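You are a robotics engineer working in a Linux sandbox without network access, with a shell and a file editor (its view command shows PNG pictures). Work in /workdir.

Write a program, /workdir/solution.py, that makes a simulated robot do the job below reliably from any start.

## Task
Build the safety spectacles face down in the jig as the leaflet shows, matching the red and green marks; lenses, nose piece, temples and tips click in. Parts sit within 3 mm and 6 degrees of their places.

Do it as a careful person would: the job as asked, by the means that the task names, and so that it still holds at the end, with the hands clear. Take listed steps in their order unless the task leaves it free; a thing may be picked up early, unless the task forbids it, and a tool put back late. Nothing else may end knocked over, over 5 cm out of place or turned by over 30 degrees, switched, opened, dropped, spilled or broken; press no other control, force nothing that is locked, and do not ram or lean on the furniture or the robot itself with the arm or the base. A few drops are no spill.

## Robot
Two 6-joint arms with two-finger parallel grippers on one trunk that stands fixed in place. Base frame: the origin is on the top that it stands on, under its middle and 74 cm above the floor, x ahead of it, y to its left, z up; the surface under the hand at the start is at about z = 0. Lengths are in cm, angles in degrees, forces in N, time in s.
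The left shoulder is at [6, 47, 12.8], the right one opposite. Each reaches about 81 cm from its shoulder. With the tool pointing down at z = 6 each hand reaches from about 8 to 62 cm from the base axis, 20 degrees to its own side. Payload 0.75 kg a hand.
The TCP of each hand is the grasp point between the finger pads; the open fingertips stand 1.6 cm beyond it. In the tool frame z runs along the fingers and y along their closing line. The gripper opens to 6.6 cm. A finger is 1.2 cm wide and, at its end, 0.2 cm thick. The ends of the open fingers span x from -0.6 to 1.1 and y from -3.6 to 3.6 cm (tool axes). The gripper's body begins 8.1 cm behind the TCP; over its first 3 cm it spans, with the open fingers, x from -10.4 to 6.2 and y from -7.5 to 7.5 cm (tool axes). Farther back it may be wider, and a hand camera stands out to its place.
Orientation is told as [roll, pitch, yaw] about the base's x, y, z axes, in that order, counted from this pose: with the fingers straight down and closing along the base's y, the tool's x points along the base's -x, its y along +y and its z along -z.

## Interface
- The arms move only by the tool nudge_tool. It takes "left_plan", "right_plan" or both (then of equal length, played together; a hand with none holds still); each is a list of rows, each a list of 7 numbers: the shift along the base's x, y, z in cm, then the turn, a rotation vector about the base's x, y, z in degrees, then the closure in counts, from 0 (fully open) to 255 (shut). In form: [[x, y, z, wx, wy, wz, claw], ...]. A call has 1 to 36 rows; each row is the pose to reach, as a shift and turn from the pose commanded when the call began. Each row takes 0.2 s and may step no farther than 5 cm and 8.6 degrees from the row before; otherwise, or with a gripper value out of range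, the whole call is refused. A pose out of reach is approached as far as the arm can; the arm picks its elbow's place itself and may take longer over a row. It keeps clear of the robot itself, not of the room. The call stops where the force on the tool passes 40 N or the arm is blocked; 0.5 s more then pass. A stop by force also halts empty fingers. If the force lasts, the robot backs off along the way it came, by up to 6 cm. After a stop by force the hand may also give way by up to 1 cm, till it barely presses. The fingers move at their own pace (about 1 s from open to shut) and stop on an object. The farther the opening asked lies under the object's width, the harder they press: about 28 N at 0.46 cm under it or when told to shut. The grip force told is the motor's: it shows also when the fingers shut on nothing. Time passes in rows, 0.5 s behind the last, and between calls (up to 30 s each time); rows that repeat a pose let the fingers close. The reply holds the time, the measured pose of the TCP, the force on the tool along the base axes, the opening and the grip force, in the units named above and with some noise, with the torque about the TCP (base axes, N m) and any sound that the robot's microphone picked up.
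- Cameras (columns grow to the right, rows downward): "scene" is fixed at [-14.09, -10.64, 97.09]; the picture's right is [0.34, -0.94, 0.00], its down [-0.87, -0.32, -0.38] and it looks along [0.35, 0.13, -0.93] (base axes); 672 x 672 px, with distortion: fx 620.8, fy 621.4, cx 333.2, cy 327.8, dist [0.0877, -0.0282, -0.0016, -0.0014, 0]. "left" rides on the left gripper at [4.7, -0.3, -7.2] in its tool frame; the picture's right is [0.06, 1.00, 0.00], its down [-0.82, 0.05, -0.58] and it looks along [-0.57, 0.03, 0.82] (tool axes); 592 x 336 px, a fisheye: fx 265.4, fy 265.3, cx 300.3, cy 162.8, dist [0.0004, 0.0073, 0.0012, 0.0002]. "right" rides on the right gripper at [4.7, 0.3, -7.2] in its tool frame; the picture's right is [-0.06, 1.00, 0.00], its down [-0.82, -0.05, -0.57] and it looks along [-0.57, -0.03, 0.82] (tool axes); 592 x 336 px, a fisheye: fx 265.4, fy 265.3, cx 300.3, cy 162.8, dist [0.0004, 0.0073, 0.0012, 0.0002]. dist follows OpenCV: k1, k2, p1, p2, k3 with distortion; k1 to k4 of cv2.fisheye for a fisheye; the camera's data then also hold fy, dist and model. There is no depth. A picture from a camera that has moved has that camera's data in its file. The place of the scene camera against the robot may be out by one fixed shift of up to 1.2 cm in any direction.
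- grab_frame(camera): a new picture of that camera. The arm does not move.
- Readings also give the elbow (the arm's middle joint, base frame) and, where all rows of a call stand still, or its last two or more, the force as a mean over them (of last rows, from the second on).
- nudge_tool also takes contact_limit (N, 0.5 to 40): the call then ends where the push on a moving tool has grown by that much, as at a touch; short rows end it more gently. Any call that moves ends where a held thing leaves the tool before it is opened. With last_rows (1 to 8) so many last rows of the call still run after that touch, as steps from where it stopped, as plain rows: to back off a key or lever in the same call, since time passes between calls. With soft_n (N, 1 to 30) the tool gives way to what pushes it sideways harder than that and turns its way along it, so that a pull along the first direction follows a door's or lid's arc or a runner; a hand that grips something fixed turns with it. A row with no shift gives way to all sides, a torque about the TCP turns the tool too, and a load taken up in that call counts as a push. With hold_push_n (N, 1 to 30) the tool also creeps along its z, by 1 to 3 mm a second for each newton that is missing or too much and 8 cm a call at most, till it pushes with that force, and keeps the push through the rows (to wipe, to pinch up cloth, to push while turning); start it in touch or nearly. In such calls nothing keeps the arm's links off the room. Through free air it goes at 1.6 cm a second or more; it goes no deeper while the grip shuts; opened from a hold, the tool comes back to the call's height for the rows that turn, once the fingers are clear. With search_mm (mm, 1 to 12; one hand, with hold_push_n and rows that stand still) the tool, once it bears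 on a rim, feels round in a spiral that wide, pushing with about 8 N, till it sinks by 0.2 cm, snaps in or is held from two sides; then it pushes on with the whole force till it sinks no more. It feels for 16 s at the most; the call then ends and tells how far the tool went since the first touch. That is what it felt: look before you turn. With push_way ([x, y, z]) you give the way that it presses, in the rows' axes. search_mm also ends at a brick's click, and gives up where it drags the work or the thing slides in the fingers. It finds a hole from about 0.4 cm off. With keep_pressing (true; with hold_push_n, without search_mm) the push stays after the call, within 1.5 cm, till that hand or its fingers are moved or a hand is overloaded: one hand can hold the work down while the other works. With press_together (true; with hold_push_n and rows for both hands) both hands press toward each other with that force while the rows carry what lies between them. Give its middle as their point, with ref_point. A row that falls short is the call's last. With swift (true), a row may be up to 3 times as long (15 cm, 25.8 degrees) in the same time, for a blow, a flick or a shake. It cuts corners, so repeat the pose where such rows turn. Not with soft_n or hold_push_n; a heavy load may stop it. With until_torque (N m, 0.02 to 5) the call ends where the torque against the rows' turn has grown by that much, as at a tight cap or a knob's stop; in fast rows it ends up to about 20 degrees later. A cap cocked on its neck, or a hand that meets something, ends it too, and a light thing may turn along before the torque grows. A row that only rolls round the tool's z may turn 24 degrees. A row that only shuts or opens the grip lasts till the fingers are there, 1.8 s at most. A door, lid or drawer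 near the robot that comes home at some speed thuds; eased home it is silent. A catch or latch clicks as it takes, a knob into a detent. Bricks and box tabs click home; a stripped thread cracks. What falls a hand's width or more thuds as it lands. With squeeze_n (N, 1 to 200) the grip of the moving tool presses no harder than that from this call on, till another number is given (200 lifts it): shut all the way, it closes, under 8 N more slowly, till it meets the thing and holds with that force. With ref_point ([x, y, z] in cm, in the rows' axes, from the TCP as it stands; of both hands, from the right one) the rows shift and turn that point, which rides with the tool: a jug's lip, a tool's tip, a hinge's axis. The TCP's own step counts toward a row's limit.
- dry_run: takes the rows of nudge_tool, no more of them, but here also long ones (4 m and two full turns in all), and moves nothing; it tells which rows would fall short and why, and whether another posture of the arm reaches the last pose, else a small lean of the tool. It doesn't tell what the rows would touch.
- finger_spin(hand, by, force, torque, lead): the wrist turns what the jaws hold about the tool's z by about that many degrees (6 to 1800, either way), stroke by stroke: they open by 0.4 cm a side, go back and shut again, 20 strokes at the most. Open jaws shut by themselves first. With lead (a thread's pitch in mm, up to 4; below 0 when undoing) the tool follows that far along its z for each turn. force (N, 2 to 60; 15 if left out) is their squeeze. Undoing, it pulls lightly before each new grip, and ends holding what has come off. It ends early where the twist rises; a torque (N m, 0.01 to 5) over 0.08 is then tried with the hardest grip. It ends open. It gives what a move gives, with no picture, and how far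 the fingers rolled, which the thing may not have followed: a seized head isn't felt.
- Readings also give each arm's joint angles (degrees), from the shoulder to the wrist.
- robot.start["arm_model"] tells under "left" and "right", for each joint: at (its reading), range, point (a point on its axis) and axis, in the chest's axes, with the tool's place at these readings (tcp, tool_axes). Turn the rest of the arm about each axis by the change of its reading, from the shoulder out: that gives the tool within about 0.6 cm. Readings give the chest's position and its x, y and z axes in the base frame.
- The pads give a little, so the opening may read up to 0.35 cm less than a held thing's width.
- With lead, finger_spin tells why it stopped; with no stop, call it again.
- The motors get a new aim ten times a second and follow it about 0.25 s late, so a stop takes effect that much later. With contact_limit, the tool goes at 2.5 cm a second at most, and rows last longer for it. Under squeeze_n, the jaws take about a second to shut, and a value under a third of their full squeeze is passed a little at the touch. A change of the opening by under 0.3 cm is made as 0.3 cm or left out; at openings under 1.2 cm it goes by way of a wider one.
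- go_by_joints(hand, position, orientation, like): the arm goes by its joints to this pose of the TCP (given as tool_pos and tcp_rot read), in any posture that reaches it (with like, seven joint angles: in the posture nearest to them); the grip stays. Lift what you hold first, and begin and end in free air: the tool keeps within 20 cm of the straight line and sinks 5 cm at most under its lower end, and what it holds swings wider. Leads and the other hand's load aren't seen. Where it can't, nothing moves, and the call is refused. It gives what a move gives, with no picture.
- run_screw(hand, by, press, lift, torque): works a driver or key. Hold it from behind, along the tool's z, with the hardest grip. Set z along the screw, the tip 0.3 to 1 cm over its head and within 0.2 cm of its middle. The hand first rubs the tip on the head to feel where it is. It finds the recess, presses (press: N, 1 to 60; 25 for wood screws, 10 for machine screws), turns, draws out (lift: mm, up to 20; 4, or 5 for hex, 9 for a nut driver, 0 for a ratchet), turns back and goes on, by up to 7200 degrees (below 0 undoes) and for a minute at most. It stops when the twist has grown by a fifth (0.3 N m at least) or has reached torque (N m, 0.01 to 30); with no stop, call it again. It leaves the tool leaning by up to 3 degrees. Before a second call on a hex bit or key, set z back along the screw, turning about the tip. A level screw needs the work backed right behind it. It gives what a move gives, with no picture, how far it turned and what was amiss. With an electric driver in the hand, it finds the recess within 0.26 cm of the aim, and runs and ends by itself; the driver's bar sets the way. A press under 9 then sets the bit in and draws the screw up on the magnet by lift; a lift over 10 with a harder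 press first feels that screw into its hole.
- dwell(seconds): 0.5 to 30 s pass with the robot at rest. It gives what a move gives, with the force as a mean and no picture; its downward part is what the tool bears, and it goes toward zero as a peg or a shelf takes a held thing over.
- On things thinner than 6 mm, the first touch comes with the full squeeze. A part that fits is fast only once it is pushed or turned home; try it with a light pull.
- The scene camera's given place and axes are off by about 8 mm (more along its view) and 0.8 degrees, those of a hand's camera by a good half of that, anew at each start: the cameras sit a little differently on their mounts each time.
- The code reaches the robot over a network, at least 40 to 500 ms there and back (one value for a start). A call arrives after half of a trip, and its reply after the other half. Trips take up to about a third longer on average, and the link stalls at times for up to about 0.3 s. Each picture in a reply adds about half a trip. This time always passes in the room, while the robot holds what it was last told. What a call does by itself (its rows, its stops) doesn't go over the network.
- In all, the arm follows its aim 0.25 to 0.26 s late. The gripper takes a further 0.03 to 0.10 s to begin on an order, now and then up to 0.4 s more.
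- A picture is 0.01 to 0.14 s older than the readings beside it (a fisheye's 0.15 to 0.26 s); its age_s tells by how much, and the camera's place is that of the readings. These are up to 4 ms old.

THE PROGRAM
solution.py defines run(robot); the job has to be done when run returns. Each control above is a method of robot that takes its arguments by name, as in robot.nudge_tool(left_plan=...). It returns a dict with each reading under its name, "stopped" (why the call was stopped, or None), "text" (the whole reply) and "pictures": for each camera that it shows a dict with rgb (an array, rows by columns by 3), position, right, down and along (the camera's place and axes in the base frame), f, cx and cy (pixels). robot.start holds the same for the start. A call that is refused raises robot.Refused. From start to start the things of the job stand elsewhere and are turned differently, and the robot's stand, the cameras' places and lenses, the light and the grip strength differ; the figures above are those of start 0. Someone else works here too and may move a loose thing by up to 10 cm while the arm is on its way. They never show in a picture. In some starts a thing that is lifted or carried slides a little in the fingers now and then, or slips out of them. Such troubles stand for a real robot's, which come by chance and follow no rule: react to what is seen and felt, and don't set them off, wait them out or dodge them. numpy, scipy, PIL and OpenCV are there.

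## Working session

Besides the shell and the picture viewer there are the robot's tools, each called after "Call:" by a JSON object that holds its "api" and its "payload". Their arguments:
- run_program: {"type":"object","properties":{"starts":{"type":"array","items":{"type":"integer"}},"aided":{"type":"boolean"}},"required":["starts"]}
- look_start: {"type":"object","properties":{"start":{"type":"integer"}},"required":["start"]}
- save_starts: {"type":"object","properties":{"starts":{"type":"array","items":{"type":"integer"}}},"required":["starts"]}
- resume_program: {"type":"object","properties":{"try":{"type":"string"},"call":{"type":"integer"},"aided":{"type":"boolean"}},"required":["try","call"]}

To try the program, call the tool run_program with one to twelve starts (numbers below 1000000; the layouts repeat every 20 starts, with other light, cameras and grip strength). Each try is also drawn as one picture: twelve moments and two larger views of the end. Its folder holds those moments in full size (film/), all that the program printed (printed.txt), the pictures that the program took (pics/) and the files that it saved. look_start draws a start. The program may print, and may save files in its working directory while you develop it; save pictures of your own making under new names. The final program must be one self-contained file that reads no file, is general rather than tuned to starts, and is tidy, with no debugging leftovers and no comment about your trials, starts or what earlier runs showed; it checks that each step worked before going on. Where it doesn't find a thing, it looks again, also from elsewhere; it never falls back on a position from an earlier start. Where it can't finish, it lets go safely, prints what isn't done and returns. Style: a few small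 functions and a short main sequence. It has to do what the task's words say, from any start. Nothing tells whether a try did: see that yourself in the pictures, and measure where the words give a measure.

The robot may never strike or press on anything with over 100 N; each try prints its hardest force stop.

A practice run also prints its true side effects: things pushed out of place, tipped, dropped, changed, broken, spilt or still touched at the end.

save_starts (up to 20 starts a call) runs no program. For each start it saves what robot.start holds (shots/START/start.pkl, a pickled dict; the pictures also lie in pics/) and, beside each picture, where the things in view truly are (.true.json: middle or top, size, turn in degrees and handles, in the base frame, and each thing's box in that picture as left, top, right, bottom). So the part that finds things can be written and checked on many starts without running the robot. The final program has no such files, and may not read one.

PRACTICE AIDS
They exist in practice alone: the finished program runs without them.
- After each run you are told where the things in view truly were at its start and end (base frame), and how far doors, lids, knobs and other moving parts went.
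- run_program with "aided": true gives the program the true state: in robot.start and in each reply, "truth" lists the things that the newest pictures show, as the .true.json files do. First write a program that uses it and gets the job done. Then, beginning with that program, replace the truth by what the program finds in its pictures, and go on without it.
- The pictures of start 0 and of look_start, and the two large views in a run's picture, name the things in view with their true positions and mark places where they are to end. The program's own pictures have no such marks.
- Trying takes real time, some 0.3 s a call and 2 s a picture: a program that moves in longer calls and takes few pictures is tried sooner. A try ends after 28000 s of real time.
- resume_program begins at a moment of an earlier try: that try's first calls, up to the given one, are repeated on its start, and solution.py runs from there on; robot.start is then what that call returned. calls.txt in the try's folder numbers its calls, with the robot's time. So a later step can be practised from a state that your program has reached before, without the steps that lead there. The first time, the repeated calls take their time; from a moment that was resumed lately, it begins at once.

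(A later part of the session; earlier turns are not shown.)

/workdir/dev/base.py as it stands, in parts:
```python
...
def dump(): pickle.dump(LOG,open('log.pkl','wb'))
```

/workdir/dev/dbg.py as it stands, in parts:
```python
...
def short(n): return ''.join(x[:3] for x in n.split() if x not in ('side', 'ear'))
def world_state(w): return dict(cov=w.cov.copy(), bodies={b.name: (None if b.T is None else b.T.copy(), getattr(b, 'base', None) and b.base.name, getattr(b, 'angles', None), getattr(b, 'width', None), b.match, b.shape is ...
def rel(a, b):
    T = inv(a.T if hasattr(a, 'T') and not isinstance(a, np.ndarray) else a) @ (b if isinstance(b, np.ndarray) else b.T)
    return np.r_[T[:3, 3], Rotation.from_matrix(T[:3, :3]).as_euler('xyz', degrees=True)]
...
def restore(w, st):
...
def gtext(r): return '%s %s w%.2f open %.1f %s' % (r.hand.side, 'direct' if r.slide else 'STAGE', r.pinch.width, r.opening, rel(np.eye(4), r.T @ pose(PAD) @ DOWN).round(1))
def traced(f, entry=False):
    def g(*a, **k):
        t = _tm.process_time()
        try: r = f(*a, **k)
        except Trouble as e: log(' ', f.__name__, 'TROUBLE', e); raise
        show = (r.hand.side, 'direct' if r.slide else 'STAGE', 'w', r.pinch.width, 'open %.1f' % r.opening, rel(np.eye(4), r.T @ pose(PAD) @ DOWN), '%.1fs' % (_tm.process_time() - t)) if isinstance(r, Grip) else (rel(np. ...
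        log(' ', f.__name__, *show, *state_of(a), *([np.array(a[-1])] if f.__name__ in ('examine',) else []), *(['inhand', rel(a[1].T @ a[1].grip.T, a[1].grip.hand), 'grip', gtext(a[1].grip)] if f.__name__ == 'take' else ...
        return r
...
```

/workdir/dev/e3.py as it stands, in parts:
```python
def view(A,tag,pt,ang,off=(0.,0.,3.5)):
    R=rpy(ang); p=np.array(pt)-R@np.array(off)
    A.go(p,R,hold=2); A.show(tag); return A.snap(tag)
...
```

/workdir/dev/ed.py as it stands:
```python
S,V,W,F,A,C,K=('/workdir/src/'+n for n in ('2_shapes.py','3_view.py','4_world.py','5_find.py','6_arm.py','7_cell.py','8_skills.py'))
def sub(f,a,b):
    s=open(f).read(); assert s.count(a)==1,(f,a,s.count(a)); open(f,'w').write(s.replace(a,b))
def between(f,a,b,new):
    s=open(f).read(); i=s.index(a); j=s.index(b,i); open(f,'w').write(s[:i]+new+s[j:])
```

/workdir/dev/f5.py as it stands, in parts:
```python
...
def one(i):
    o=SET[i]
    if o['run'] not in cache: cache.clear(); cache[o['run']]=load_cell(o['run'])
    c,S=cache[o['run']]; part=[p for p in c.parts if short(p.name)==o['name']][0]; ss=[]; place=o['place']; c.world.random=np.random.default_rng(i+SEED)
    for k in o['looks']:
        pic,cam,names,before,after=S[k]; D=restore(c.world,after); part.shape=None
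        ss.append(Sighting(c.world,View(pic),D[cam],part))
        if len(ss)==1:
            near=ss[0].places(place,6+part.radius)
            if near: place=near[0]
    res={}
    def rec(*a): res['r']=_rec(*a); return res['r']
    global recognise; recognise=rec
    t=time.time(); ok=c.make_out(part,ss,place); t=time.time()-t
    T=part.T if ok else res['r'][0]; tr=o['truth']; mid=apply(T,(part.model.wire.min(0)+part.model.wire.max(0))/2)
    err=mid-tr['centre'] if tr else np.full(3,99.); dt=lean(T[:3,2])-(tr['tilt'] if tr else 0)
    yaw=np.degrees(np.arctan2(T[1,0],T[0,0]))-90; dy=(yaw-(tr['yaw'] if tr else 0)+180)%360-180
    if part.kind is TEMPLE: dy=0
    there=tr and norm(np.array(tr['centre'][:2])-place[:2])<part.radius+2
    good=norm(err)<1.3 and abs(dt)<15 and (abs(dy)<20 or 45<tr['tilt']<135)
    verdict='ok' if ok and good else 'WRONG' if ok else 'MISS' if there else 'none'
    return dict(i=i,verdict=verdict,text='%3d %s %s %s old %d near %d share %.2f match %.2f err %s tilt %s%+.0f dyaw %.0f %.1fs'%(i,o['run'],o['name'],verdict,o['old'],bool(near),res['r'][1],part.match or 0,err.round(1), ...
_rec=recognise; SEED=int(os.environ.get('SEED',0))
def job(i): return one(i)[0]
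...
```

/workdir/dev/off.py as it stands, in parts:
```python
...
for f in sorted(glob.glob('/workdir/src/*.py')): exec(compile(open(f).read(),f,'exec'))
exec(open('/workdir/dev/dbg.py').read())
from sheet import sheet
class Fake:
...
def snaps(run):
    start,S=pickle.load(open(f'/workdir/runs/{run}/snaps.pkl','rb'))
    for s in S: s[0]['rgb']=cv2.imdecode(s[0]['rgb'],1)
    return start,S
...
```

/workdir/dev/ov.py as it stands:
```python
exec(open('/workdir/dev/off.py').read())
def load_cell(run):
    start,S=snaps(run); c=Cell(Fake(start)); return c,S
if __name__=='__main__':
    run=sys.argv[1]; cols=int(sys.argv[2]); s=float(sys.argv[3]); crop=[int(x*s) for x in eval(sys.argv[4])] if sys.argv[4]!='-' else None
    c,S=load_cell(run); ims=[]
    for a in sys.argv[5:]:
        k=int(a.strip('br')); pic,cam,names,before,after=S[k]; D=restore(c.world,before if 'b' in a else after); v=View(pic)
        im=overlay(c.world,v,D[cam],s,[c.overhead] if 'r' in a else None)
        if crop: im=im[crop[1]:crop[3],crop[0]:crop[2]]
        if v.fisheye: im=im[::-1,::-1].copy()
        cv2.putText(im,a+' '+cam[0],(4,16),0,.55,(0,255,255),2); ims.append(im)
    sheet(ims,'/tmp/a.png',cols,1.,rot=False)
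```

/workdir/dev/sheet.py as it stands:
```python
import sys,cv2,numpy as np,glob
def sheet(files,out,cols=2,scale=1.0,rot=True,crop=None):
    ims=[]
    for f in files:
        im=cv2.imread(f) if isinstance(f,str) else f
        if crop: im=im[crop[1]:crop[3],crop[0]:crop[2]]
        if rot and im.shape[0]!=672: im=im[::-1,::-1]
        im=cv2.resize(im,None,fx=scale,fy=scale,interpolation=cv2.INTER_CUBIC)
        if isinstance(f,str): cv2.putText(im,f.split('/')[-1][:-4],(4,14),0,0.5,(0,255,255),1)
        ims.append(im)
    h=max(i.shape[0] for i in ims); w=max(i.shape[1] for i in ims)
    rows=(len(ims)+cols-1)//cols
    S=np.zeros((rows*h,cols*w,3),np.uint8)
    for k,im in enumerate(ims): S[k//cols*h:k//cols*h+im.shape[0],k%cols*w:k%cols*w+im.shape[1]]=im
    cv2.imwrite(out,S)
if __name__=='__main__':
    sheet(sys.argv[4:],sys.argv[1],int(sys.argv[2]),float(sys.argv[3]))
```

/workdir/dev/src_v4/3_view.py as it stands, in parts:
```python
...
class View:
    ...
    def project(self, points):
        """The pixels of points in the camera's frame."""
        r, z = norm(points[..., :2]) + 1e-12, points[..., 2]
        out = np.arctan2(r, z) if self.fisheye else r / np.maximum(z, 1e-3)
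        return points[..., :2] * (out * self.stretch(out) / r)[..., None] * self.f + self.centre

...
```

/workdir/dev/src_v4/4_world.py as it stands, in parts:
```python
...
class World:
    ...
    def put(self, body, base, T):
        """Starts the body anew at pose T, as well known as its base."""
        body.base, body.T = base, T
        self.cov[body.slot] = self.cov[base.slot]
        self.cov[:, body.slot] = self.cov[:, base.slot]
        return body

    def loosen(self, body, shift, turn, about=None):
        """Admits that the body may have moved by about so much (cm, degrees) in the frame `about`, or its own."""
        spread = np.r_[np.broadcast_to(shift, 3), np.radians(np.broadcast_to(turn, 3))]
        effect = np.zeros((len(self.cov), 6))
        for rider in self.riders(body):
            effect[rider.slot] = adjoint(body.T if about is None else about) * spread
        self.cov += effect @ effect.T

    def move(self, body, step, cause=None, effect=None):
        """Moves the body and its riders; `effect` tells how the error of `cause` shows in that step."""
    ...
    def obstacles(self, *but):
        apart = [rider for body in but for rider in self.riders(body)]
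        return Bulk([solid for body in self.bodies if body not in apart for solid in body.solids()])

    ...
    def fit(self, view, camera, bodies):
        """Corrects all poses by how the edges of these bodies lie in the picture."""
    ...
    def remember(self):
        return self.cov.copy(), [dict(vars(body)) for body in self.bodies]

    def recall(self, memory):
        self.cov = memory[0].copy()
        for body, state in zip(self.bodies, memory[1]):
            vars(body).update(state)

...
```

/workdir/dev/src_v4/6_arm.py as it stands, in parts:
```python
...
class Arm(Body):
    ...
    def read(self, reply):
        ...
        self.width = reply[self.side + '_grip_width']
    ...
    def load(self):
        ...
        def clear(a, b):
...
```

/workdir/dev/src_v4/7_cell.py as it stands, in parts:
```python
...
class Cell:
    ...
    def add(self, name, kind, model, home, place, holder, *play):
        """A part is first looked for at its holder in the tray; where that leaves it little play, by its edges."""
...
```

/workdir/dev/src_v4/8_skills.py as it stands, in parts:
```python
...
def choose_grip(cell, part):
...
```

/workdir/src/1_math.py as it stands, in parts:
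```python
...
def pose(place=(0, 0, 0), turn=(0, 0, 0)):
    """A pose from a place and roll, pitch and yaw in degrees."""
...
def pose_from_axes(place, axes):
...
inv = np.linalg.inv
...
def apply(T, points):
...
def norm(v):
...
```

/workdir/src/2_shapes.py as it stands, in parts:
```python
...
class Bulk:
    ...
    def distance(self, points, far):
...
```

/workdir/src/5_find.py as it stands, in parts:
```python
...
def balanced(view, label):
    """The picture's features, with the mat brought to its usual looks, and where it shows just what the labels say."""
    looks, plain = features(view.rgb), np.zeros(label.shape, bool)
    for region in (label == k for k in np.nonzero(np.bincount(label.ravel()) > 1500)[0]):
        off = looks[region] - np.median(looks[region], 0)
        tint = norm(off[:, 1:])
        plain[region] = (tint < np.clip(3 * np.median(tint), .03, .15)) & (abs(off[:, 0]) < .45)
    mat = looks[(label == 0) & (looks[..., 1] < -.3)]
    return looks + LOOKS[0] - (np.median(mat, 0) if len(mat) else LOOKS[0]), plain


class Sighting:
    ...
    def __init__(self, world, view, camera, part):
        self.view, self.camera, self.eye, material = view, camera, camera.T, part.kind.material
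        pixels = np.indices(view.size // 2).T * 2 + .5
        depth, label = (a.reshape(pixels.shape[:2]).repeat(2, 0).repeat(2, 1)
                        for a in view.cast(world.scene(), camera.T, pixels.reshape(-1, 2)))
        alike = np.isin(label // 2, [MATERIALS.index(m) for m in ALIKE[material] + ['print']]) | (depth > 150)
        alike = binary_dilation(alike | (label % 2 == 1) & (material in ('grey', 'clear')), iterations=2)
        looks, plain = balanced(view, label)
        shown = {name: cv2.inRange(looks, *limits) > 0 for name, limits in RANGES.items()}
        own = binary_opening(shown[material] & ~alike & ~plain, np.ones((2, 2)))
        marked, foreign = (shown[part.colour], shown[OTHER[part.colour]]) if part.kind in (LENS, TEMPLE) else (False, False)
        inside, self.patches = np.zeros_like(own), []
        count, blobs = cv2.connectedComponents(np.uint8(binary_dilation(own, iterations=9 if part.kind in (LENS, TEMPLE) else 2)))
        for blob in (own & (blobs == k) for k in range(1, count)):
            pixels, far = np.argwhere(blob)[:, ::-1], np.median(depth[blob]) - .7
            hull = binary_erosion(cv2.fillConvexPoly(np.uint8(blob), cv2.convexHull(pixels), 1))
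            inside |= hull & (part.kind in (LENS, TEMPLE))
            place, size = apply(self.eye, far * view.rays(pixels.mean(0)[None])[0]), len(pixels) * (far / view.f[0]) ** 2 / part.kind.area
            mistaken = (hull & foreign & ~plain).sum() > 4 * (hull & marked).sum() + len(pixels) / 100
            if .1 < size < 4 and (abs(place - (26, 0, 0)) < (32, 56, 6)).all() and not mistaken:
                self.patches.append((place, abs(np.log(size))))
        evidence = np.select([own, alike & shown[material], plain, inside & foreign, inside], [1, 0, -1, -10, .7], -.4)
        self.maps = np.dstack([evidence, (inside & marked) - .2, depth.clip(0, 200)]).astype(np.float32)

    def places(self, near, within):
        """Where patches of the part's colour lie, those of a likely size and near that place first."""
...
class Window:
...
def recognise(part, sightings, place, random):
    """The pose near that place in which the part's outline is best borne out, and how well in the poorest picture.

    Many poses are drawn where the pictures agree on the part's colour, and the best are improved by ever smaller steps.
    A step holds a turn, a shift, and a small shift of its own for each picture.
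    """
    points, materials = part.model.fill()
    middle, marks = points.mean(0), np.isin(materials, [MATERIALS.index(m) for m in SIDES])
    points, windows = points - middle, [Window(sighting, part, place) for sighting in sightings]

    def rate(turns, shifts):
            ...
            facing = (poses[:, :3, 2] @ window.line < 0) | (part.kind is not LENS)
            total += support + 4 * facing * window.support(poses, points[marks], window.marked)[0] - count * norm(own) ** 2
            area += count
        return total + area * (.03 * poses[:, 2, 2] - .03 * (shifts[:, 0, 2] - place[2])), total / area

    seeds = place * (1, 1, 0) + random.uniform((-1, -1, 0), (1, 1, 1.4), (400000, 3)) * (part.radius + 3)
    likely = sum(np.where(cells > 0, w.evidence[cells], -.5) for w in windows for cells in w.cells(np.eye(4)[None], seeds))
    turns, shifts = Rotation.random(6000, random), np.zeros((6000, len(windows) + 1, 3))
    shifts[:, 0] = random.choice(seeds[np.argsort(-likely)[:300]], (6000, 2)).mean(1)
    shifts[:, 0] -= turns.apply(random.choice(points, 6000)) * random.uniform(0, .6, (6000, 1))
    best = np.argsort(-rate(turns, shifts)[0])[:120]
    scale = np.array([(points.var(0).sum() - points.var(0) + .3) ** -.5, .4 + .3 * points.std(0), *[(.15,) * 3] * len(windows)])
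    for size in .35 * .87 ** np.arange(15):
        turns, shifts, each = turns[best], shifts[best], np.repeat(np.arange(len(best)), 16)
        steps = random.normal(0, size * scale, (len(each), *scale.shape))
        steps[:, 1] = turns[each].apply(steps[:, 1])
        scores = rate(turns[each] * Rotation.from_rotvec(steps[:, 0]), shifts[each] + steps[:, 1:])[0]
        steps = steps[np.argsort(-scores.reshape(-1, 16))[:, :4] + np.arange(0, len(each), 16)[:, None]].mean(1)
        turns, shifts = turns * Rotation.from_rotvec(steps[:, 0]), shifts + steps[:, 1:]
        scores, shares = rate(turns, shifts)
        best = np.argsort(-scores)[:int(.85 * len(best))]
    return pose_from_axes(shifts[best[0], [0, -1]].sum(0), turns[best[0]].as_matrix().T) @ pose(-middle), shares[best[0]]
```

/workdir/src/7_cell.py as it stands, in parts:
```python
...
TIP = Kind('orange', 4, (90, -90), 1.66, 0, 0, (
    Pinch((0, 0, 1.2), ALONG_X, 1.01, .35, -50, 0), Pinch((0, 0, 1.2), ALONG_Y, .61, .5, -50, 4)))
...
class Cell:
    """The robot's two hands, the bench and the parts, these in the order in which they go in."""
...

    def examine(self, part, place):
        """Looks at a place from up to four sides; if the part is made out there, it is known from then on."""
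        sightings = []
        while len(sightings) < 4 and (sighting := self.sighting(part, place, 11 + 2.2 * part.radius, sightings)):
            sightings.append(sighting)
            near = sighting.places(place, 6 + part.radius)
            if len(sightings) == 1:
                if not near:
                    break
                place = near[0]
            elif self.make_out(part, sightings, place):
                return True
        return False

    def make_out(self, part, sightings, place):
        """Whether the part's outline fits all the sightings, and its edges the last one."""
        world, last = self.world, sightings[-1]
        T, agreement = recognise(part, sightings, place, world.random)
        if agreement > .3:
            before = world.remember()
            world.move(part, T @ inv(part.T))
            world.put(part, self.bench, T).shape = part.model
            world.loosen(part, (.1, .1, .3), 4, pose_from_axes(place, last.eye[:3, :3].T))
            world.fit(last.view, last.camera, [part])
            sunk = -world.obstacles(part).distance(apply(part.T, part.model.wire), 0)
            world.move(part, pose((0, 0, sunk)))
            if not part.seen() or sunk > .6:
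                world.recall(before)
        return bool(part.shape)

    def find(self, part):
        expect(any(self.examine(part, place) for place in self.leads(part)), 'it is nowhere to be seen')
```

View /tmp/a.png

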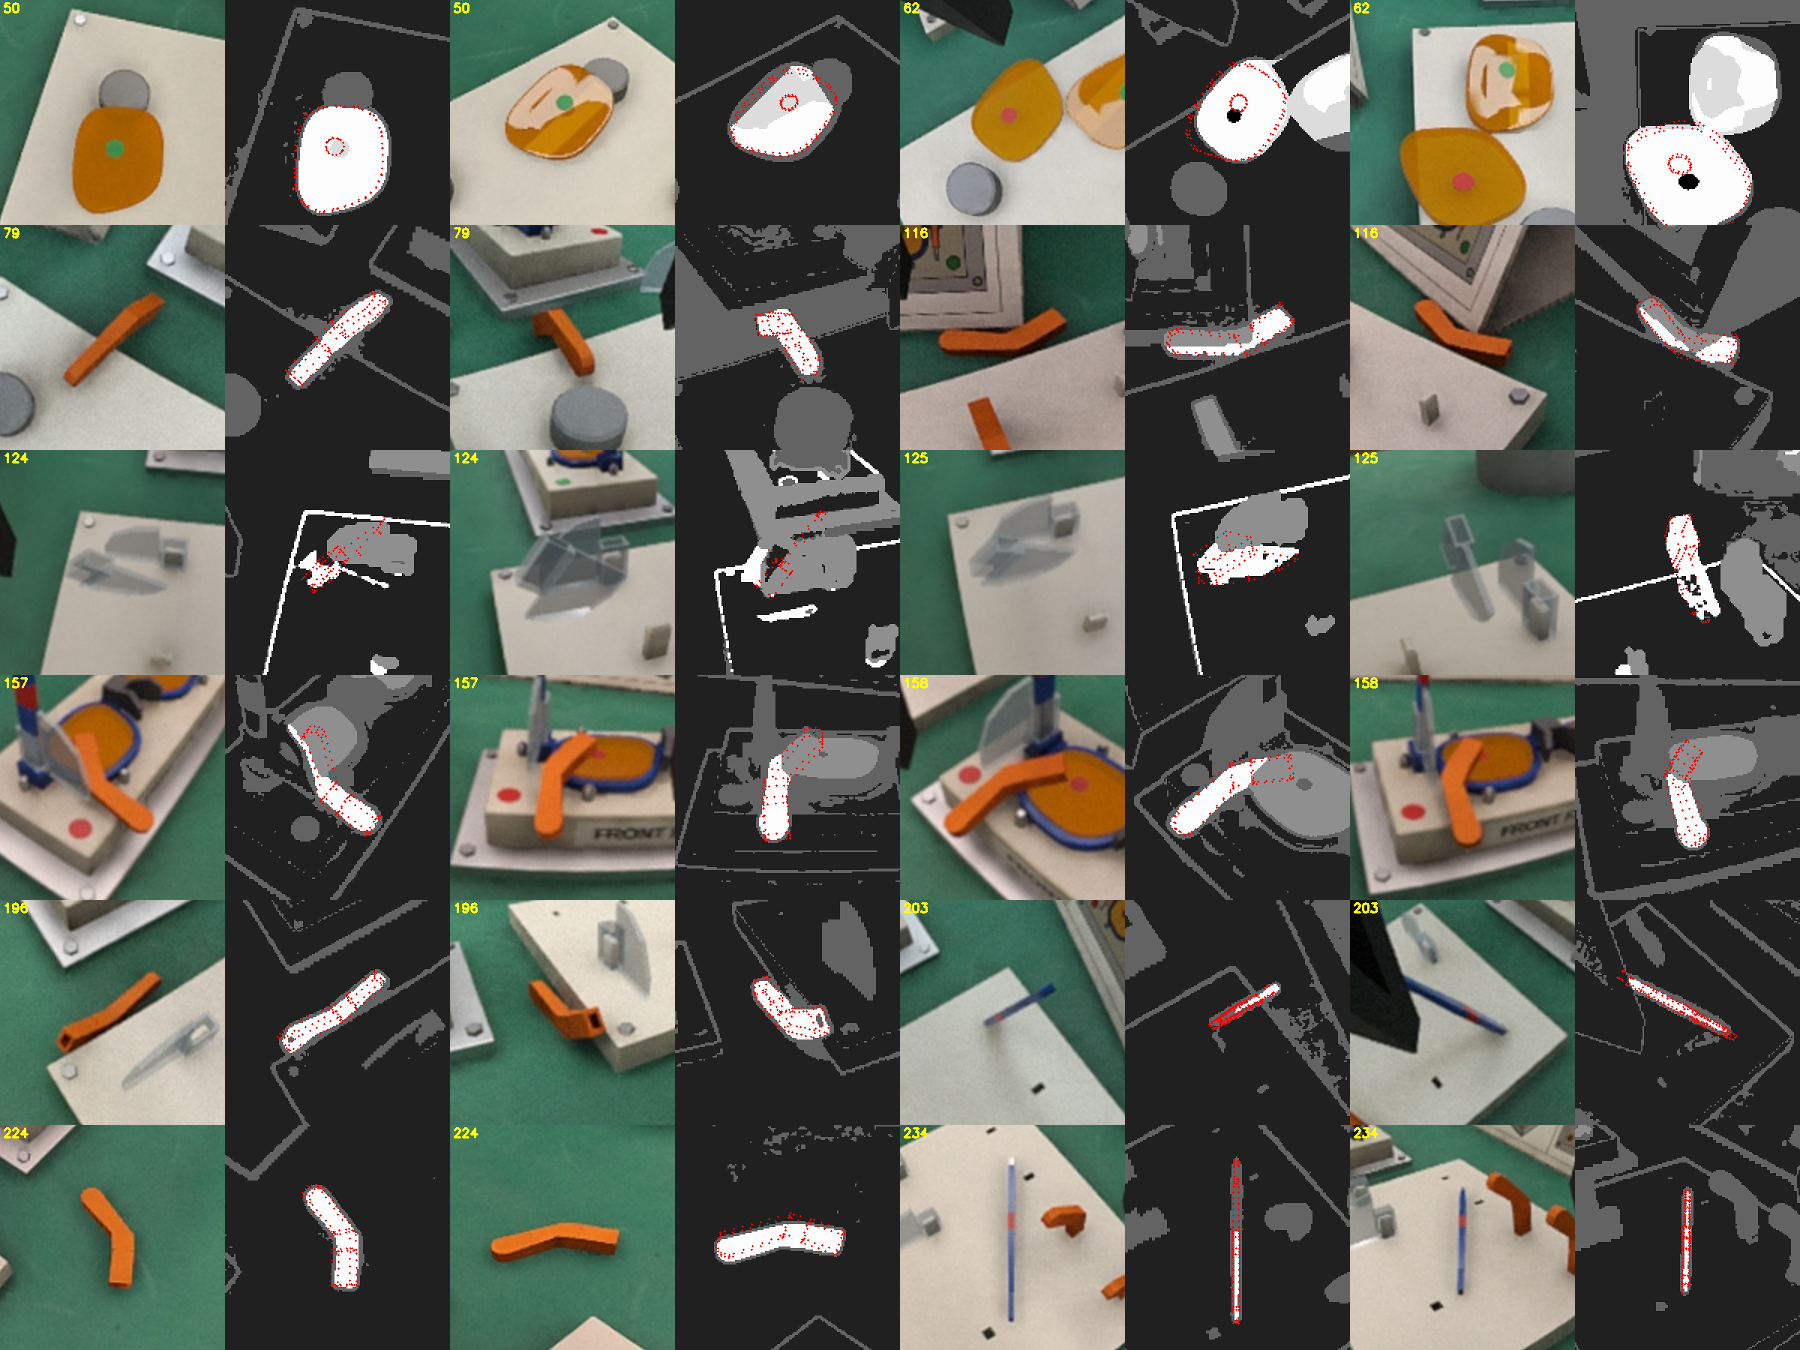

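```bash
cd /workdir; python - <<'E'
exec(open('/workdir/dev/ed.py').read())
sub(F,"np.clip(3 * np.median(tint), .03, .15)","np.clip(2.2 * np.median(tint), .02, .15)")
sub(F,"""        alike = binary_dilation(alike | (label % 2 == 1) & (material in ('grey', 'clear')), iterations=2)
""","""        if material in ('grey', 'clear'):  # so are shaded sides, and borders where colours mix
            alike |= (label % 2 == 1) | (label != np.roll(label, (1, 1), (0, 1)))
        alike = binary_dilation(alike, iterations=2)
""")
sub(F,"hull = binary_erosion(cv2.fillConvexPoly(np.uint8(blob), cv2.convexHull(pixels), 1))","hull = cv2.fillConvexPoly(np.uint8(blob), cv2.convexHull(pixels), 1) > 0")
sub(F,"""        evidence = np.select([own, alike & shown[material], plain, inside & foreign, inside], [1, 0, -1, -10, .7], -.4)
""","""        evidence = np.select([own, alike & shown[material], plain, binary_erosion(inside, iterations=3) & foreign,
                              binary_dilation(inside)], [1, 0, -1, -25, .7], -.4)
""")
sub(F,"np.argsort(-likely)[:300]","np.argsort(-likely.clip(None, .6 * len(windows)))[:300]")
sub(C,"agreement > .3","agreement > .1")
sub(C,"world.obstacles(part).distance","world.obstacles(part, self.leaflet).distance")
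E
cat > dev/tipm.py <<'E'
exec(open('/workdir/dev/f5.py').read().split("if __name__=='__main__':\n    if sys")[0])
ims=[]
for i in map(int,sys.argv[1:]):
    r,ss,T,part,c=one(i); print(r['text']); s=ss[-1]; n=500
    g=np.linspace(-3.5,3.5,n); Z,X=np.meshgrid(-g+2.6,g-1,indexing='ij'); side=np.sign(apply(inv(T),s.eye[:3,3])[1])
    uv=s.view.project(apply(inv(s.eye)@T,np.stack([X,0*X+.305*side,Z],-1))).astype(np.float32)
    im=cv2.remap(np.ascontiguousarray(s.view.pic['rgb'][...,::-1]),uv,None,cv2.INTER_CUBIC)
    for x,y,z in part.model.wire: cv2.circle(im,(int((x+4.5)/7*n),int((6.1-z)/7*n)),2,(255,255,0),-1)
    ims.append(im)
sheet(ims,'/tmp/a.png',4,.9,rot=False)
E
export OMP_NUM_THREADS=1 OPENBLAS_NUM_THREADS=1; grep "tip ok" /tmp/f5.txt | cut -c1-110 | head -30; 
```

```text
 67 031_start21 redtip ok old 1 near 1 share 0.90 match 0.75 err [0.2 0.4 0.4] tilt 92+12 dyaw -174 0.9s
 68 031_start21 redtip ok old 1 near 1 share 0.93 match 1.00 err [ 0.4 -0.  -0. ] tilt 92-1 dyaw -179 0.6s
 81 031_start22 gretip ok old 1 near 1 share 0.89 match 0.91 err [ 0.3  0.2 -0.1] tilt 67+2 dyaw -50 0.6s
 82 031_start22 gretip ok old 1 near 1 share 0.91 match 0.70 err [ 0.3  0.2 -0.1] tilt 67+6 dyaw -53 0.6s
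 83 031_start22 gretip ok old 1 near 1 share 0.93 match 0.83 err [ 0.2  0.3 -0.1] tilt 67+5 dyaw -52 0.6s
 84 031_start22 gretip ok old 1 near 1 share 0.81 match 0.79 err [0.2 0.  0.1] tilt 92-4 dyaw -179 0.8s
 94 031_start23 redtip ok old 1 near 1 share 0.88 match 0.94 err [-0.3 -0.2  0.2] tilt 92+1 dyaw 180 0.7s
 95 031_start23 redtip ok old 1 near 1 share 0.92 match 0.78 err [-0.1 -0.   0.1] tilt 92-10 dyaw -179 0.6s
 96 031_start23 gretip ok old 1 near 1 share 0.88 match 0.89 err [-0.2 -0.1  0.1] tilt 92-5 dyaw 180 0.6s
154 031_start25 redtip ok old 1 near 1 share 0.90 match 0.99 err [-0.3  0.6  0.3] tilt 92-1 dyaw 179 0.7s
155 031_start25 redtip ok old 1 near 1 share 0.93 match 0.86 err [-0.1  0.1  0.1] tilt 92-7 dyaw 179 0.6s
156 031_start25 redtip ok old 1 near 1 share 0.91 match 0.76 err [-0.2  0.3  0.3] tilt 92-15 dyaw -178 0.6s
159 031_start25 gretip ok old 1 near 1 share 0.92 match 0.94 err [-0.6  0.5  0. ] tilt 92-5 dyaw -179 0.7s
165 031_start26 gretip ok old 1 near 1 share 0.77 match 0.58 err [0.2 0.2 0.5] tilt 67-9 dyaw -155 0.6s
179 031_start27 gretip ok old 1 near 1 share 0.89 match 1.00 err [ 0.2 -0.1  0.2] tilt 92+2 dyaw 180 0.9s
180 031_start27 gretip ok old 1 near 1 share 0.91 match 0.96 err [ 0.1 -0.1  0. ] tilt 92+2 dyaw 180 0.6s
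197 031_start28 gretip ok old 1 near 1 share 0.74 match 0.96 err [-0.5 -0.2  0.1] tilt 128-1 dyaw 165 0.6s
198 031_start28 gretip ok old 1 near 1 share 0.93 match 0.98 err [-0.3 -0.  -0. ] tilt 128-1 dyaw -178 0.8s
199 031_start28 gretip ok old 1 near 1 share 0.94 match 1.00 err [0.1 0.1 0.1] tilt 92-1 dyaw 179 0.6s
222 031_start39 redtip ok old 1 near 1 share 0.92 match 1.00 err [-0.2 -0.2  0. ] tilt 96-1 dyaw 112 0.6s
223 031_start39 redtip ok old 1 near 1 share 0.92 match 0.92 err [-0.3 -0.2  0.1] tilt 92-5 dyaw -179 0.6s
225 031_start39 redtip ok old 1 near 1 share 0.93 match 0.72 err [-0.4 -0.1  0.1] tilt 92-11 dyaw 178 0.7s
226 031_start39 redtip ok old 1 near 1 share 0.94 match 0.85 err [-0.4 -0.2  0.1] tilt 92-8 dyaw 179 0.6s
```

```bash
cd /workdir; export OMP_NUM_THREADS=1 OPENBLAS_NUM_THREADS=1; python dev/tipm.py 68 179 199 154 156 225 67 224
```

```text
 68 031_start21 redtip ok old 1 near 1 share 0.92 match 0.98 err [ 0.4 -0.  -0. ] tilt 92-3 dyaw -179 0.7s
179 031_start27 gretip ok old 1 near 1 share 0.89 match 1.00 err [ 0.2 -0.1  0.4] tilt 92+4 dyaw 180 0.8s
199 031_start28 gretip ok old 1 near 1 share 0.95 match 0.99 err [0.  0.2 0.2] tilt 92-2 dyaw 179 0.5s
154 031_start25 redtip ok old 1 near 1 share 0.89 match 0.64 err [-0.5  0.6  0.2] tilt 92-5 dyaw 130 0.6s
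156 031_start25 redtip ok old 1 near 1 share 0.92 match 0.98 err [-0.2  0.3  0.1] tilt 92-4 dyaw 179 0.6s
225 031_start39 redtip ok old 1 near 1 share 0.93 match 0.87 err [-0.3 -0.1  0.2] tilt 92-7 dyaw 180 0.6s
 67 031_start21 redtip ok old 1 near 1 share 0.91 match 0.91 err [0.2 0.4 0.2] tilt 92+3 dyaw -179 0.8s
224 031_start39 redtip ok old 1 near 1 share 0.91 match 0.80 err [-0.3 -0.1  0.1] tilt 92-10 dyaw 180 0.6s
```

View /tmp/a.png

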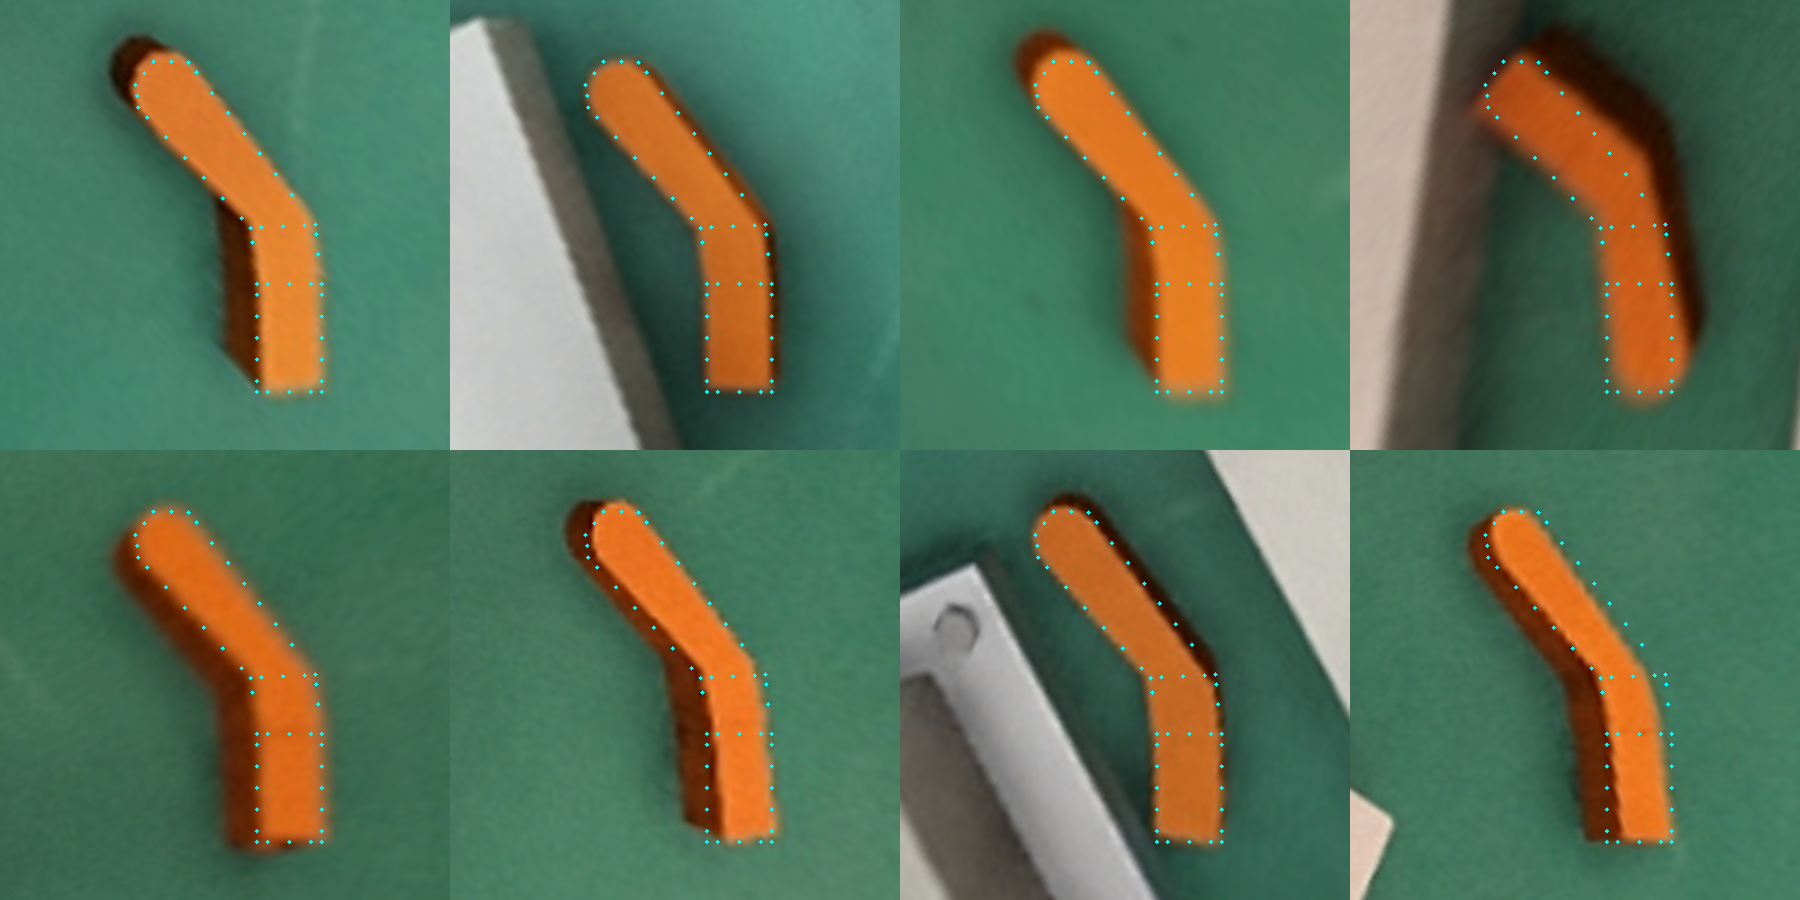

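```bash
cd /workdir; python - <<'E'
exec(open('/workdir/dev/ed.py').read())
between(F,"        scores, shares = rate(turns, shifts)","XXX" if 0 else "    return pose_from_axes(shifts",'''        scores, shares = rate(turns, shifts)
        best = np.argsort(-scores)
        twins = np.tril(abs(turns[best].as_quat() @ turns[best].as_quat().T) > .99, -1).sum(1)
        best = best[twins <= 10 * size][:int(.85 * len(best)) + 1]
''')
s=open(F).read(); s=s[:s.index("    return pose_from_axes(shifts")]+'''    return [(pose_from_axes(shifts[k, 0], turns[k].as_matrix().T) @ pose(-middle), shares[k])
            for k in best[:5] if shares[k] > .1 and scores[k] > .75 * scores.max()]
'''
open(F,'w').write(s)
sub(F,'''"""The pose near that place in which the part's outline is best borne out, and how well in the poorest picture.''','''"""The poses near that place in which the part's outline is best borne out, each with how well.''')
sub(F,"        pixels = np.indices(view.size // 2)","        self.memory = world.remember()\n        pixels = np.indices(view.size // 2)")
between(C,"    def examine(self, part, place):","    def find(self, part):",'''    def examine(self, part, place):
        """Looks at a place from three or four sides; if the part is made out there, it is known from then on."""
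        sightings = []
        while len(sightings) < 4 and (sighting := self.sighting(part, place, 11 + 2.2 * part.radius, sightings)):
            sightings.append(sighting)
            near = sighting.places(place, 6 + part.radius)
            if len(sightings) < 3 and not near:
                return False
            place = near[0] if len(sightings) == 1 else place
            if len(sightings) > 2 and self.make_out(part, sightings, place):
                return True
        return len(sightings) == 2 and self.make_out(part, sightings, place)

    def make_out(self, part, sightings, place):
        """Of the poses in which the part's outline fits, takes the one in which its edges do so best, if any."""
        now = self.world.remember()
        trials = [(share / 2 + match, memory) for T, share in recognise(part, sightings, place, self.world.random)
                  for match, memory in [self.trial(part, T, sightings, place)] if match > .5]
        self.world.recall(max(trials, key=lambda trial: trial[0], default=(0, now))[1])
        return bool(trials)

    def trial(self, part, T, sightings, place):
        """Lays the part on the edges in one sighting after another; tells how well that went, and the world as it then is."""
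        world, matches = self.world, []
        for sighting in sightings:
            world.recall(sighting.memory)
            world.move(part, T @ inv(part.T))
            world.put(part, self.bench, T).shape = part.model
            world.loosen(part, (.12, .12, .1), 3, pose_from_axes(place, sighting.eye[:3, :3].T))
            world.fit(sighting.view, sighting.camera, [part])
            T, matches = part.T, matches + [part.match or 0]
        sunk = -world.obstacles(part, self.leaflet).distance(apply(T, part.model.wire), 0)
        world.move(part, pose((0, 0, sunk)))
        world.loosen(part, .1, 2)
        return np.mean(matches) - max(0, sunk - .3), world.remember()

''')
sub('/workdir/dev/f5.py',"T=part.T if ok else res['r'][0];","res['r']=(res['r'] or [(np.eye(4),0)]); T=part.T if ok else res['r'][0][0];")
sub('/workdir/dev/f5.py',"res['r'][1],part.match or 0","res['r'][0][1],max(TR,default=0)")
sub('/workdir/dev/f5.py',"    t=time.time(); ok","    TR.clear(); t=time.time(); ok")
sub('/workdir/dev/f5.py',"_rec=recognise;","TR=[]; _tr=Cell.trial\ndef tr_(*a): r=_tr(*a); TR.append(r[0]); return r\nCell.trial=tr_\n_rec=recognise;")
sub('/workdir/dev/f5.py',"good=norm(err)<1.3 and abs(dt)<15 and (abs(dy)<20 or 45<tr['tilt']<135)","good=norm(err)<1.3 and abs(dt)<10 and (abs(dy)<20 or 45<tr['tilt']<145) and not(part.kind is TIP and tr['tilt']==92 and abs(dy)<165)")
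sub('/workdir/dev/dbg.py',"(rel(np.eye(4), r[0]), '%.2f' % r[1]) if f.__name__ == 'recognise'","[(rel(np.eye(4), x[0]), '%.2f' % x[1]) for x in r[:1]] if f.__name__ == 'recognise'")
E
export OMP_NUM_THREADS=1 OPENBLAS_NUM_THREADS=1; time timeout 570 python dev/f5.py all;  grep -E "none" /tmp/f5.txt | awk '{print $12}' | sort -n | tail -8 | tr '\n' ' ';  grep -E " ok " /tmp/f5.txt | awk '{print $12, $3}' | sort -n | head -12 | tr '\n' ' '
```

```text
 72 031_start22 redshi MISS old 1 near 1 share 0.29 match 0.19 err [ 0.7  0.2 -0.3] tilt 0+4 dyaw -38 0.9s
 98 031_start24 redlen MISS old 0 near 1 share 0.87 match 0.46 err [ 0.2 -0.3  0.2] tilt 0+26 dyaw -4 0.9s
124 031_start25 greshi WRONG old 0 near 1 share 0.11 match 0.54 err [-0.7 -1.6  0.4] tilt 0+36 dyaw 175 0.7s
134 031_start25 greshi MISS old 0 near 0 share 0.00 match 0.00 err [-18.5  10.5  -1.4] tilt 0+0 dyaw 0 0.5s
142 031_start25 greshi MISS old 0 near 0 share 0.29 match 0.29 err [-0.1  8.2  1.1] tilt 0+58 dyaw -44 1.4s
158 031_start25 gretip WRONG old 1 near 1 share 0.62 match 0.86 err [ -3.   -1.  -11.5] tilt 1+107 dyaw 45 1.1s
220 031_start39 gretem WRONG old 0 near 1 share 0.67 match 0.83 err [-1.6 -0.3  0.9] tilt 90-3 dyaw 0 1.2s
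225 031_start39 redtip WRONG old 1 near 1 share 0.91 match 0.74 err [-0.4 -0.2  0.4] tilt 92-25 dyaw 157 1.0s
233 031_start40 redtem WRONG old 1 near 1 share 0.40 match 0.86 err [-0.9 -1.   1.2] tilt 90-7 dyaw 0 1.0s
[(('len', 'MISS'), 1), (('len', 'ok'), 60), (('pie', 'none'), 1), (('pie', 'ok'), 39), (('shi', 'MISS'), 3), (('shi', 'WRONG'), 1), (('shi', 'none'), 47), (('shi', 'ok'), 10), (('tem', 'WRONG'), 2), (('tem', 'ok'), 38), (('tip', 'WRONG'), 2), (('tip', 'none'), 1), (('tip', 'ok'), 31)]
0.04 0.06 0.11 0.12 0.23 0.23 0.30 0.33 0.62 greshi 0.65 redtip 0.66 nospie 0.68 grelen 0.70 gretem 0.70 nospie 0.70 redtip 0.71 gretem 0.71 redtem 0.71 redtem 0.71 redtip 0.72 grelen 
real	3m29.250s
user	6m25.399s
sys	0m20.419s
```

```bash
cd /workdir; cat > dev/g5.py <<'E'
# stores the worlds after the finder's good results
exec(open('/workdir/dev/f5.py').read().split("if __name__=='__main__':\n    if sys")[0])
def job2(i):
    r,ss,T,part,c=one(i)
    return (i,world_state(c.world)) if r['verdict']=='ok' else None
if __name__=='__main__':
    from multiprocessing import Pool
    ids=[int(l.split()[0]) for l in open('/tmp/f5.txt') if ' ok ' in l and '031_' in l and ('len' not in l or 'tilt 0+' not in l)]
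    R=[r for r in Pool(2).map(job2,ids,chunksize=4) if r]
    pickle.dump(R,open('/workdir/dev/found.pkl','wb')); print(len(R))
E
cat > dev/g6.py <<'E'
exec(open('/workdir/dev/off.py').read())
import time
SET=pickle.load(open('/workdir/dev/fset.pkl','rb')); R=pickle.load(open('/workdir/dev/found.pkl','rb'))
def cell_of(i):
    o=SET[i]; c=Cell(Fake(pickle.load(open(f"/workdir/runs/{o['run']}/snaps.pkl",'rb'))[0])); restore(c.world,dict(R)[i])
    return c,[p for p in c.parts if short(p.name)==o['name']][0]
def job(i):
    c,p=cell_of(i); t=time.time(); g=choose_grip(c,p)
    return '%3d %s %s %s %s %.1fs'%(i,SET[i]['run'][-2:],SET[i]['name'],rel(c.bench.T,p).round(0),gtext(g)+' %.0f'%g.cost if g.hand else 'NONE',time.time()-t)
if __name__=='__main__':
    from multiprocessing import Pool
    seen=set(); ids=[]
    for i,_ in R:
        key=(SET[i]['run'],SET[i]['name'],tuple(SET[i]['truth']['centre']))
        if key not in seen and 'len' not in SET[i]['name']: ids.append(i); seen.add(key)
    for l in Pool(2).map(job,ids): print(' '.join(l.split()))
E
export OMP_NUM_THREADS=1 OPENBLAS_NUM_THREADS=1; python dev/g5.py; timeout 400 python dev/g6.py
```

```text
117
63 21 nospie [ -7. -8. 1. 3. 3. -169.] left direct w1.52 open 2.9 [ 0.2 -0. 0.3 -0. -10. -0. ] 1 0.2s
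66 21 nospie [-7. 2. 1. 1. -9. -3.] left direct w1.52 open 2.9 [ 0.2 0. 0.3 0. -10. -0. ] 1 0.2s
67 21 redtip [ -0. 12. 1. 91. -1. 118.] left direct w1.01 open 1.7 [-0. -0.2 1.1 0. 55. 90. ] 16 0.2s
68 21 redtip [-20. 1. 1. 89. -8. 139.] left direct w1.01 open 1.7 [ 0. -0. 1.2 0. -55. -90. ] 4 0.1s
71 22 nospie [ 12. -40. 1. 1. -14. 32.] right direct w1.52 open 2.9 [ 0.2 0. 0.3 0. -10. -0. ] 0 0.2s
79 22 redtip [ 4. 13. 0. -1. -51. -98.] left direct w0.61 open 2.0 [-0. -0. 0.7 -0. 5. -0. ] 13 0.2s
81 22 gretip [ 4. -6. 3. 72. -18. -114.] NONE 0.7s
84 22 gretip [-15. -7. 1. 95. 7. 172.] right STAGE w1.01 open 2.4 [ 0. -0.3 1.2 180. -85. 90. ] 34 0.3s
87 23 nospie [ 2. -36. 1. -42. 4. -178.] right direct w1.52 open 2.2 [ 0.2 0. 0.3 0. -10. -0. ] 2 0.2s
90 23 nospie [ 3. -36. 1. -87. 12. 177.] NONE 1.8s
92 23 nospie [-20. -19. 1. -1. -15. 146.] right direct w1.52 open 2.9 [ 0.2 0. 0.3 0. -10. -0. ] 1 0.2s
93 23 greshi [ -0. -16. 2. 1. 1. 5.] right direct w0.78 open 2.2 [ 0.2 -0. 0.9 0. -30. -0. ] 9 0.4s
94 23 redtip [ -6. 13. 1. 93. 4. 102.] left STAGE w1.01 open 1.7 [ -0. -0.3 1.2 180. -85. 90. ] 35 0.2s
95 23 redtip [-13. 12. 0. 89. -5. -3.] left direct w1.01 open 1.7 [ -0. -0. 1.2 0. -55. -90. ] 4 0.1s
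96 23 gretip [ 14. -12. 0. -93. 4. 96.] right STAGE w1.01 open 1.7 [ 0. 0.2 1.2 -0. 80. -90. ] 37 0.3s
102 24 nospie [ 4. -39. 1. 1. -13. 140.] right STAGE w1.52 open 2.9 [ 0.1 0. 0.3 0. -15. 180. ] 34 0.3s
103 24 nospie [-11. -3. 1. -1. -13. -89.] left direct w1.52 open 2.9 [ 0.2 -0. 0.3 0. -10. -0. ] -0 0.2s
104 24 gretem [ 3. -8. 3. -106. -19. -75.] left STAGE w0.88 open 2.3 [ -0. 0.3 3.5 -180. -75. -90. ] 36 0.7s
116 24 redtip [ 10. -32. 0. 93. 7. -164.] NONE 0.5s
123 25 nospie [ -5. -11. 1. -0. -35. 48.] left direct w1.52 open 2.9 [ 0.1 0. 0.3 0. -20. 180. ] 3 0.3s
125 25 greshi [ -5. -19. 5. 180. -37. 176.] left STAGE w4.02 open 5.4 [ -1.4 -0.2 1.2 180. 30. -90. ] 41 0.2s
126 25 greshi [ 16. -35. 1. 90. -5. 61.] right STAGE w4.02 open 4.7 [ -1.4 -0.1 0.9 -90. -90. 0. ] 37 0.2s
154 25 redtip [ 10. 32. 1. 100. 15. 59.] left direct w1.01 open 1.7 [ -0. -0. 1.2 0. -65. -90. ] 5 0.1s
155 25 redtip [-10. 4. 0. 86. -10. 5.] left STAGE w1.01 open 1.7 [ -0. -0.2 1.2 -90. -90. 0. ] 36 0.2s
156 25 redtip [ -8. 8. 0. 88. -5. -75.] left direct w1.01 open 1.7 [ 0. -0. 1.2 0. -55. -90. ] 3 0.2s
157 25 gretip [ -0. 5. 5. -109. 2. 44.] right STAGE w1.01 open 1.7 [ 0. -0.1 1. 180. -35. -90. ] 44 0.5s
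159 25 gretip [ 14. 37. 1. 96. 6. 158.] left STAGE w1.01 open 2.4 [ -0. -0.3 1.2 180. -85. 90. ] 34 0.3s
162 26 nospie [ -6. -13. 1. 89. 11. -64.] right STAGE w1.42 open 2.8 [ 0.2 -0.3 0.2 90. 0. -170. ] 47 0.5s
163 26 nospie [ -9. -11. 1. 36. 6. 1.] right direct w1.52 open 2.2 [ 0.2 0. 0.5 0. -25. 0. ] 5 0.2s
164 26 nospie [ 11. -8. 1. 1. -13. 38.] right direct w1.52 open 2.9 [ 0.2 0. 0.3 0. -10. 0. ] -0 0.2s
165 26 gretip [ 6. 0. 0. 11. -66. 164.] right direct w0.61 open 2.0 [-0.3 -0. 0.8 0. 35. -0. ] 16 0.2s
168 27 nospie [ 6. -6. 1. -37. 7. -86.] NONE 2.1s
174 27 redshi [ -4. -14. 0. 1. -1. 3.] left direct w4.02 open 5.4 [ -1.4 -0.1 0.5 0. -15. -90. ] 7 0.3s
175 27 redshi [ -4. -14. 0. 30. -4. 6.] NONE 1.5s
179 27 gretip [ 10. -22. 1. -93. 4. -19.] right STAGE w1.01 open 2.4 [ 0. 0.3 1.2 -180. -85. -90. ] 34 0.1s
180 27 gretip [-13. -16. 1. -94. 5. -22.] right direct w1.01 open 1.7 [ 0. 0. 1.2 -0. -65. 90. ] 5 0.1s
183 28 nospie [ 6. -12. 1. 0. -14. -178.] right direct w1.52 open 2.9 [ 0.2 -0. 0.3 -0. -10. -0. ] 2 0.2s
184 28 redtem [ 7. -1. 0. 89. 1. 154.] left direct w0.88 open 1.6 [ 0. 0.1 3.5 0. -50. -90. ] 7 0.3s
195 28 greshi [-17. -17. 1. -45. 89. -45.] right direct w0.78 open 2.2 [ 0.3 -0. 1. -0. -55. 0. ] 11 0.1s
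196 28 gretip [ -7. -15. 2. 174. 52. -178.] right STAGE w1.01 open 1.7 [ 0. 0.1 1. 180. -20. 90. ] 49 0.3s
199 28 gretip [ -17. 17. 1. 90. -3. -129.] left direct w1.01 open 1.7 [ -0. -0.2 1.1 0. -50. -90. ] 2 0.1s
202 32 nospie [-12. 2. 1. 0. -15. -67.] left direct w1.52 open 2.9 [ 0.2 -0. 0.3 -0. -25. -0. ] 3 0.3s
203 32 redtem [ 5. -18. 2. 22. -2. 5.] right direct w0.88 open 2.3 [ 0. 0.1 4.5 -0. -25. 90. ] 6 0.4s
206 35 nospie [-14. 1. 1. 1. -14. -11.] left direct w1.52 open 2.9 [ 0.2 0. 0.3 0. -10. -0. ] 1 0.3s
207 35 redtem [ 7. -19. 2. -47. 89. -132.] right STAGE w0.39 open 1.1 [ 0.3 0. 3.6 -180. 90. 0. ] 48 0.5s
215 39 nospie [-16. -5. 1. 1. -15. 73.] right direct w1.52 open 2.9 [ 0.2 -0. 0.3 -0. -10. 0. ] -0 0.2s
216 39 gretem [ 0. -14. 0. 89. -11. -106.] left direct w0.88 open 1.6 [ -0. 0.2 5. 0. -50. -90. ] 11 0.3s
222 39 redtip [ -6. 10. 1. -94. -20. -72.] left STAGE w1.01 open 2.4 [ -0. 0.3 1.2 90. -90. 0. ] 35 0.1s
223 39 redtip [ -13. 10. 0. -88. -6. -159.] right direct w1.01 open 1.7 [ 0. 0. 1.2 0. -60. 90. ] 6 0.1s
224 39 redtip [ -13. 13. 0. -89. -6. -150.] right direct w1.01 open 1.7 [ 0. 0. 1.2 0. -65. 90. ] 7 0.1s
226 39 redtip [ -20. 11. 1. -90. -4. -144.] right direct w1.01 open 1.7 [ 0. 0.2 1.1 0. -50. 90. ] 3 0.1s
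229 40 nospie [ 4. -40. 1. 5. -14. -178.] right direct w1.52 open 2.9 [ 0.1 -0. 0.3 0. -10. 180. ] 1 0.2s
230 40 redtem [ 4. -21. 2. -2. -85. 58.] right STAGE w0.39 open 1.8 [-0.6 0. 3.5 0. 85. 0. ] 45 0.2s/workdir/dev/g6.py:9: UserWarning: Gimbal lock detected. Setting third angle to zero since it is not possible to uniquely determine all angles.
  return '%3d %s %s %s %s %.1fs'%(i,SET[i]['run'][-2:],SET[i]['name'],rel(c.bench.T,p).round(0),gtext(g)+' %.0f'%g.cost if g.hand else 'NONE',time.time()-t)
```

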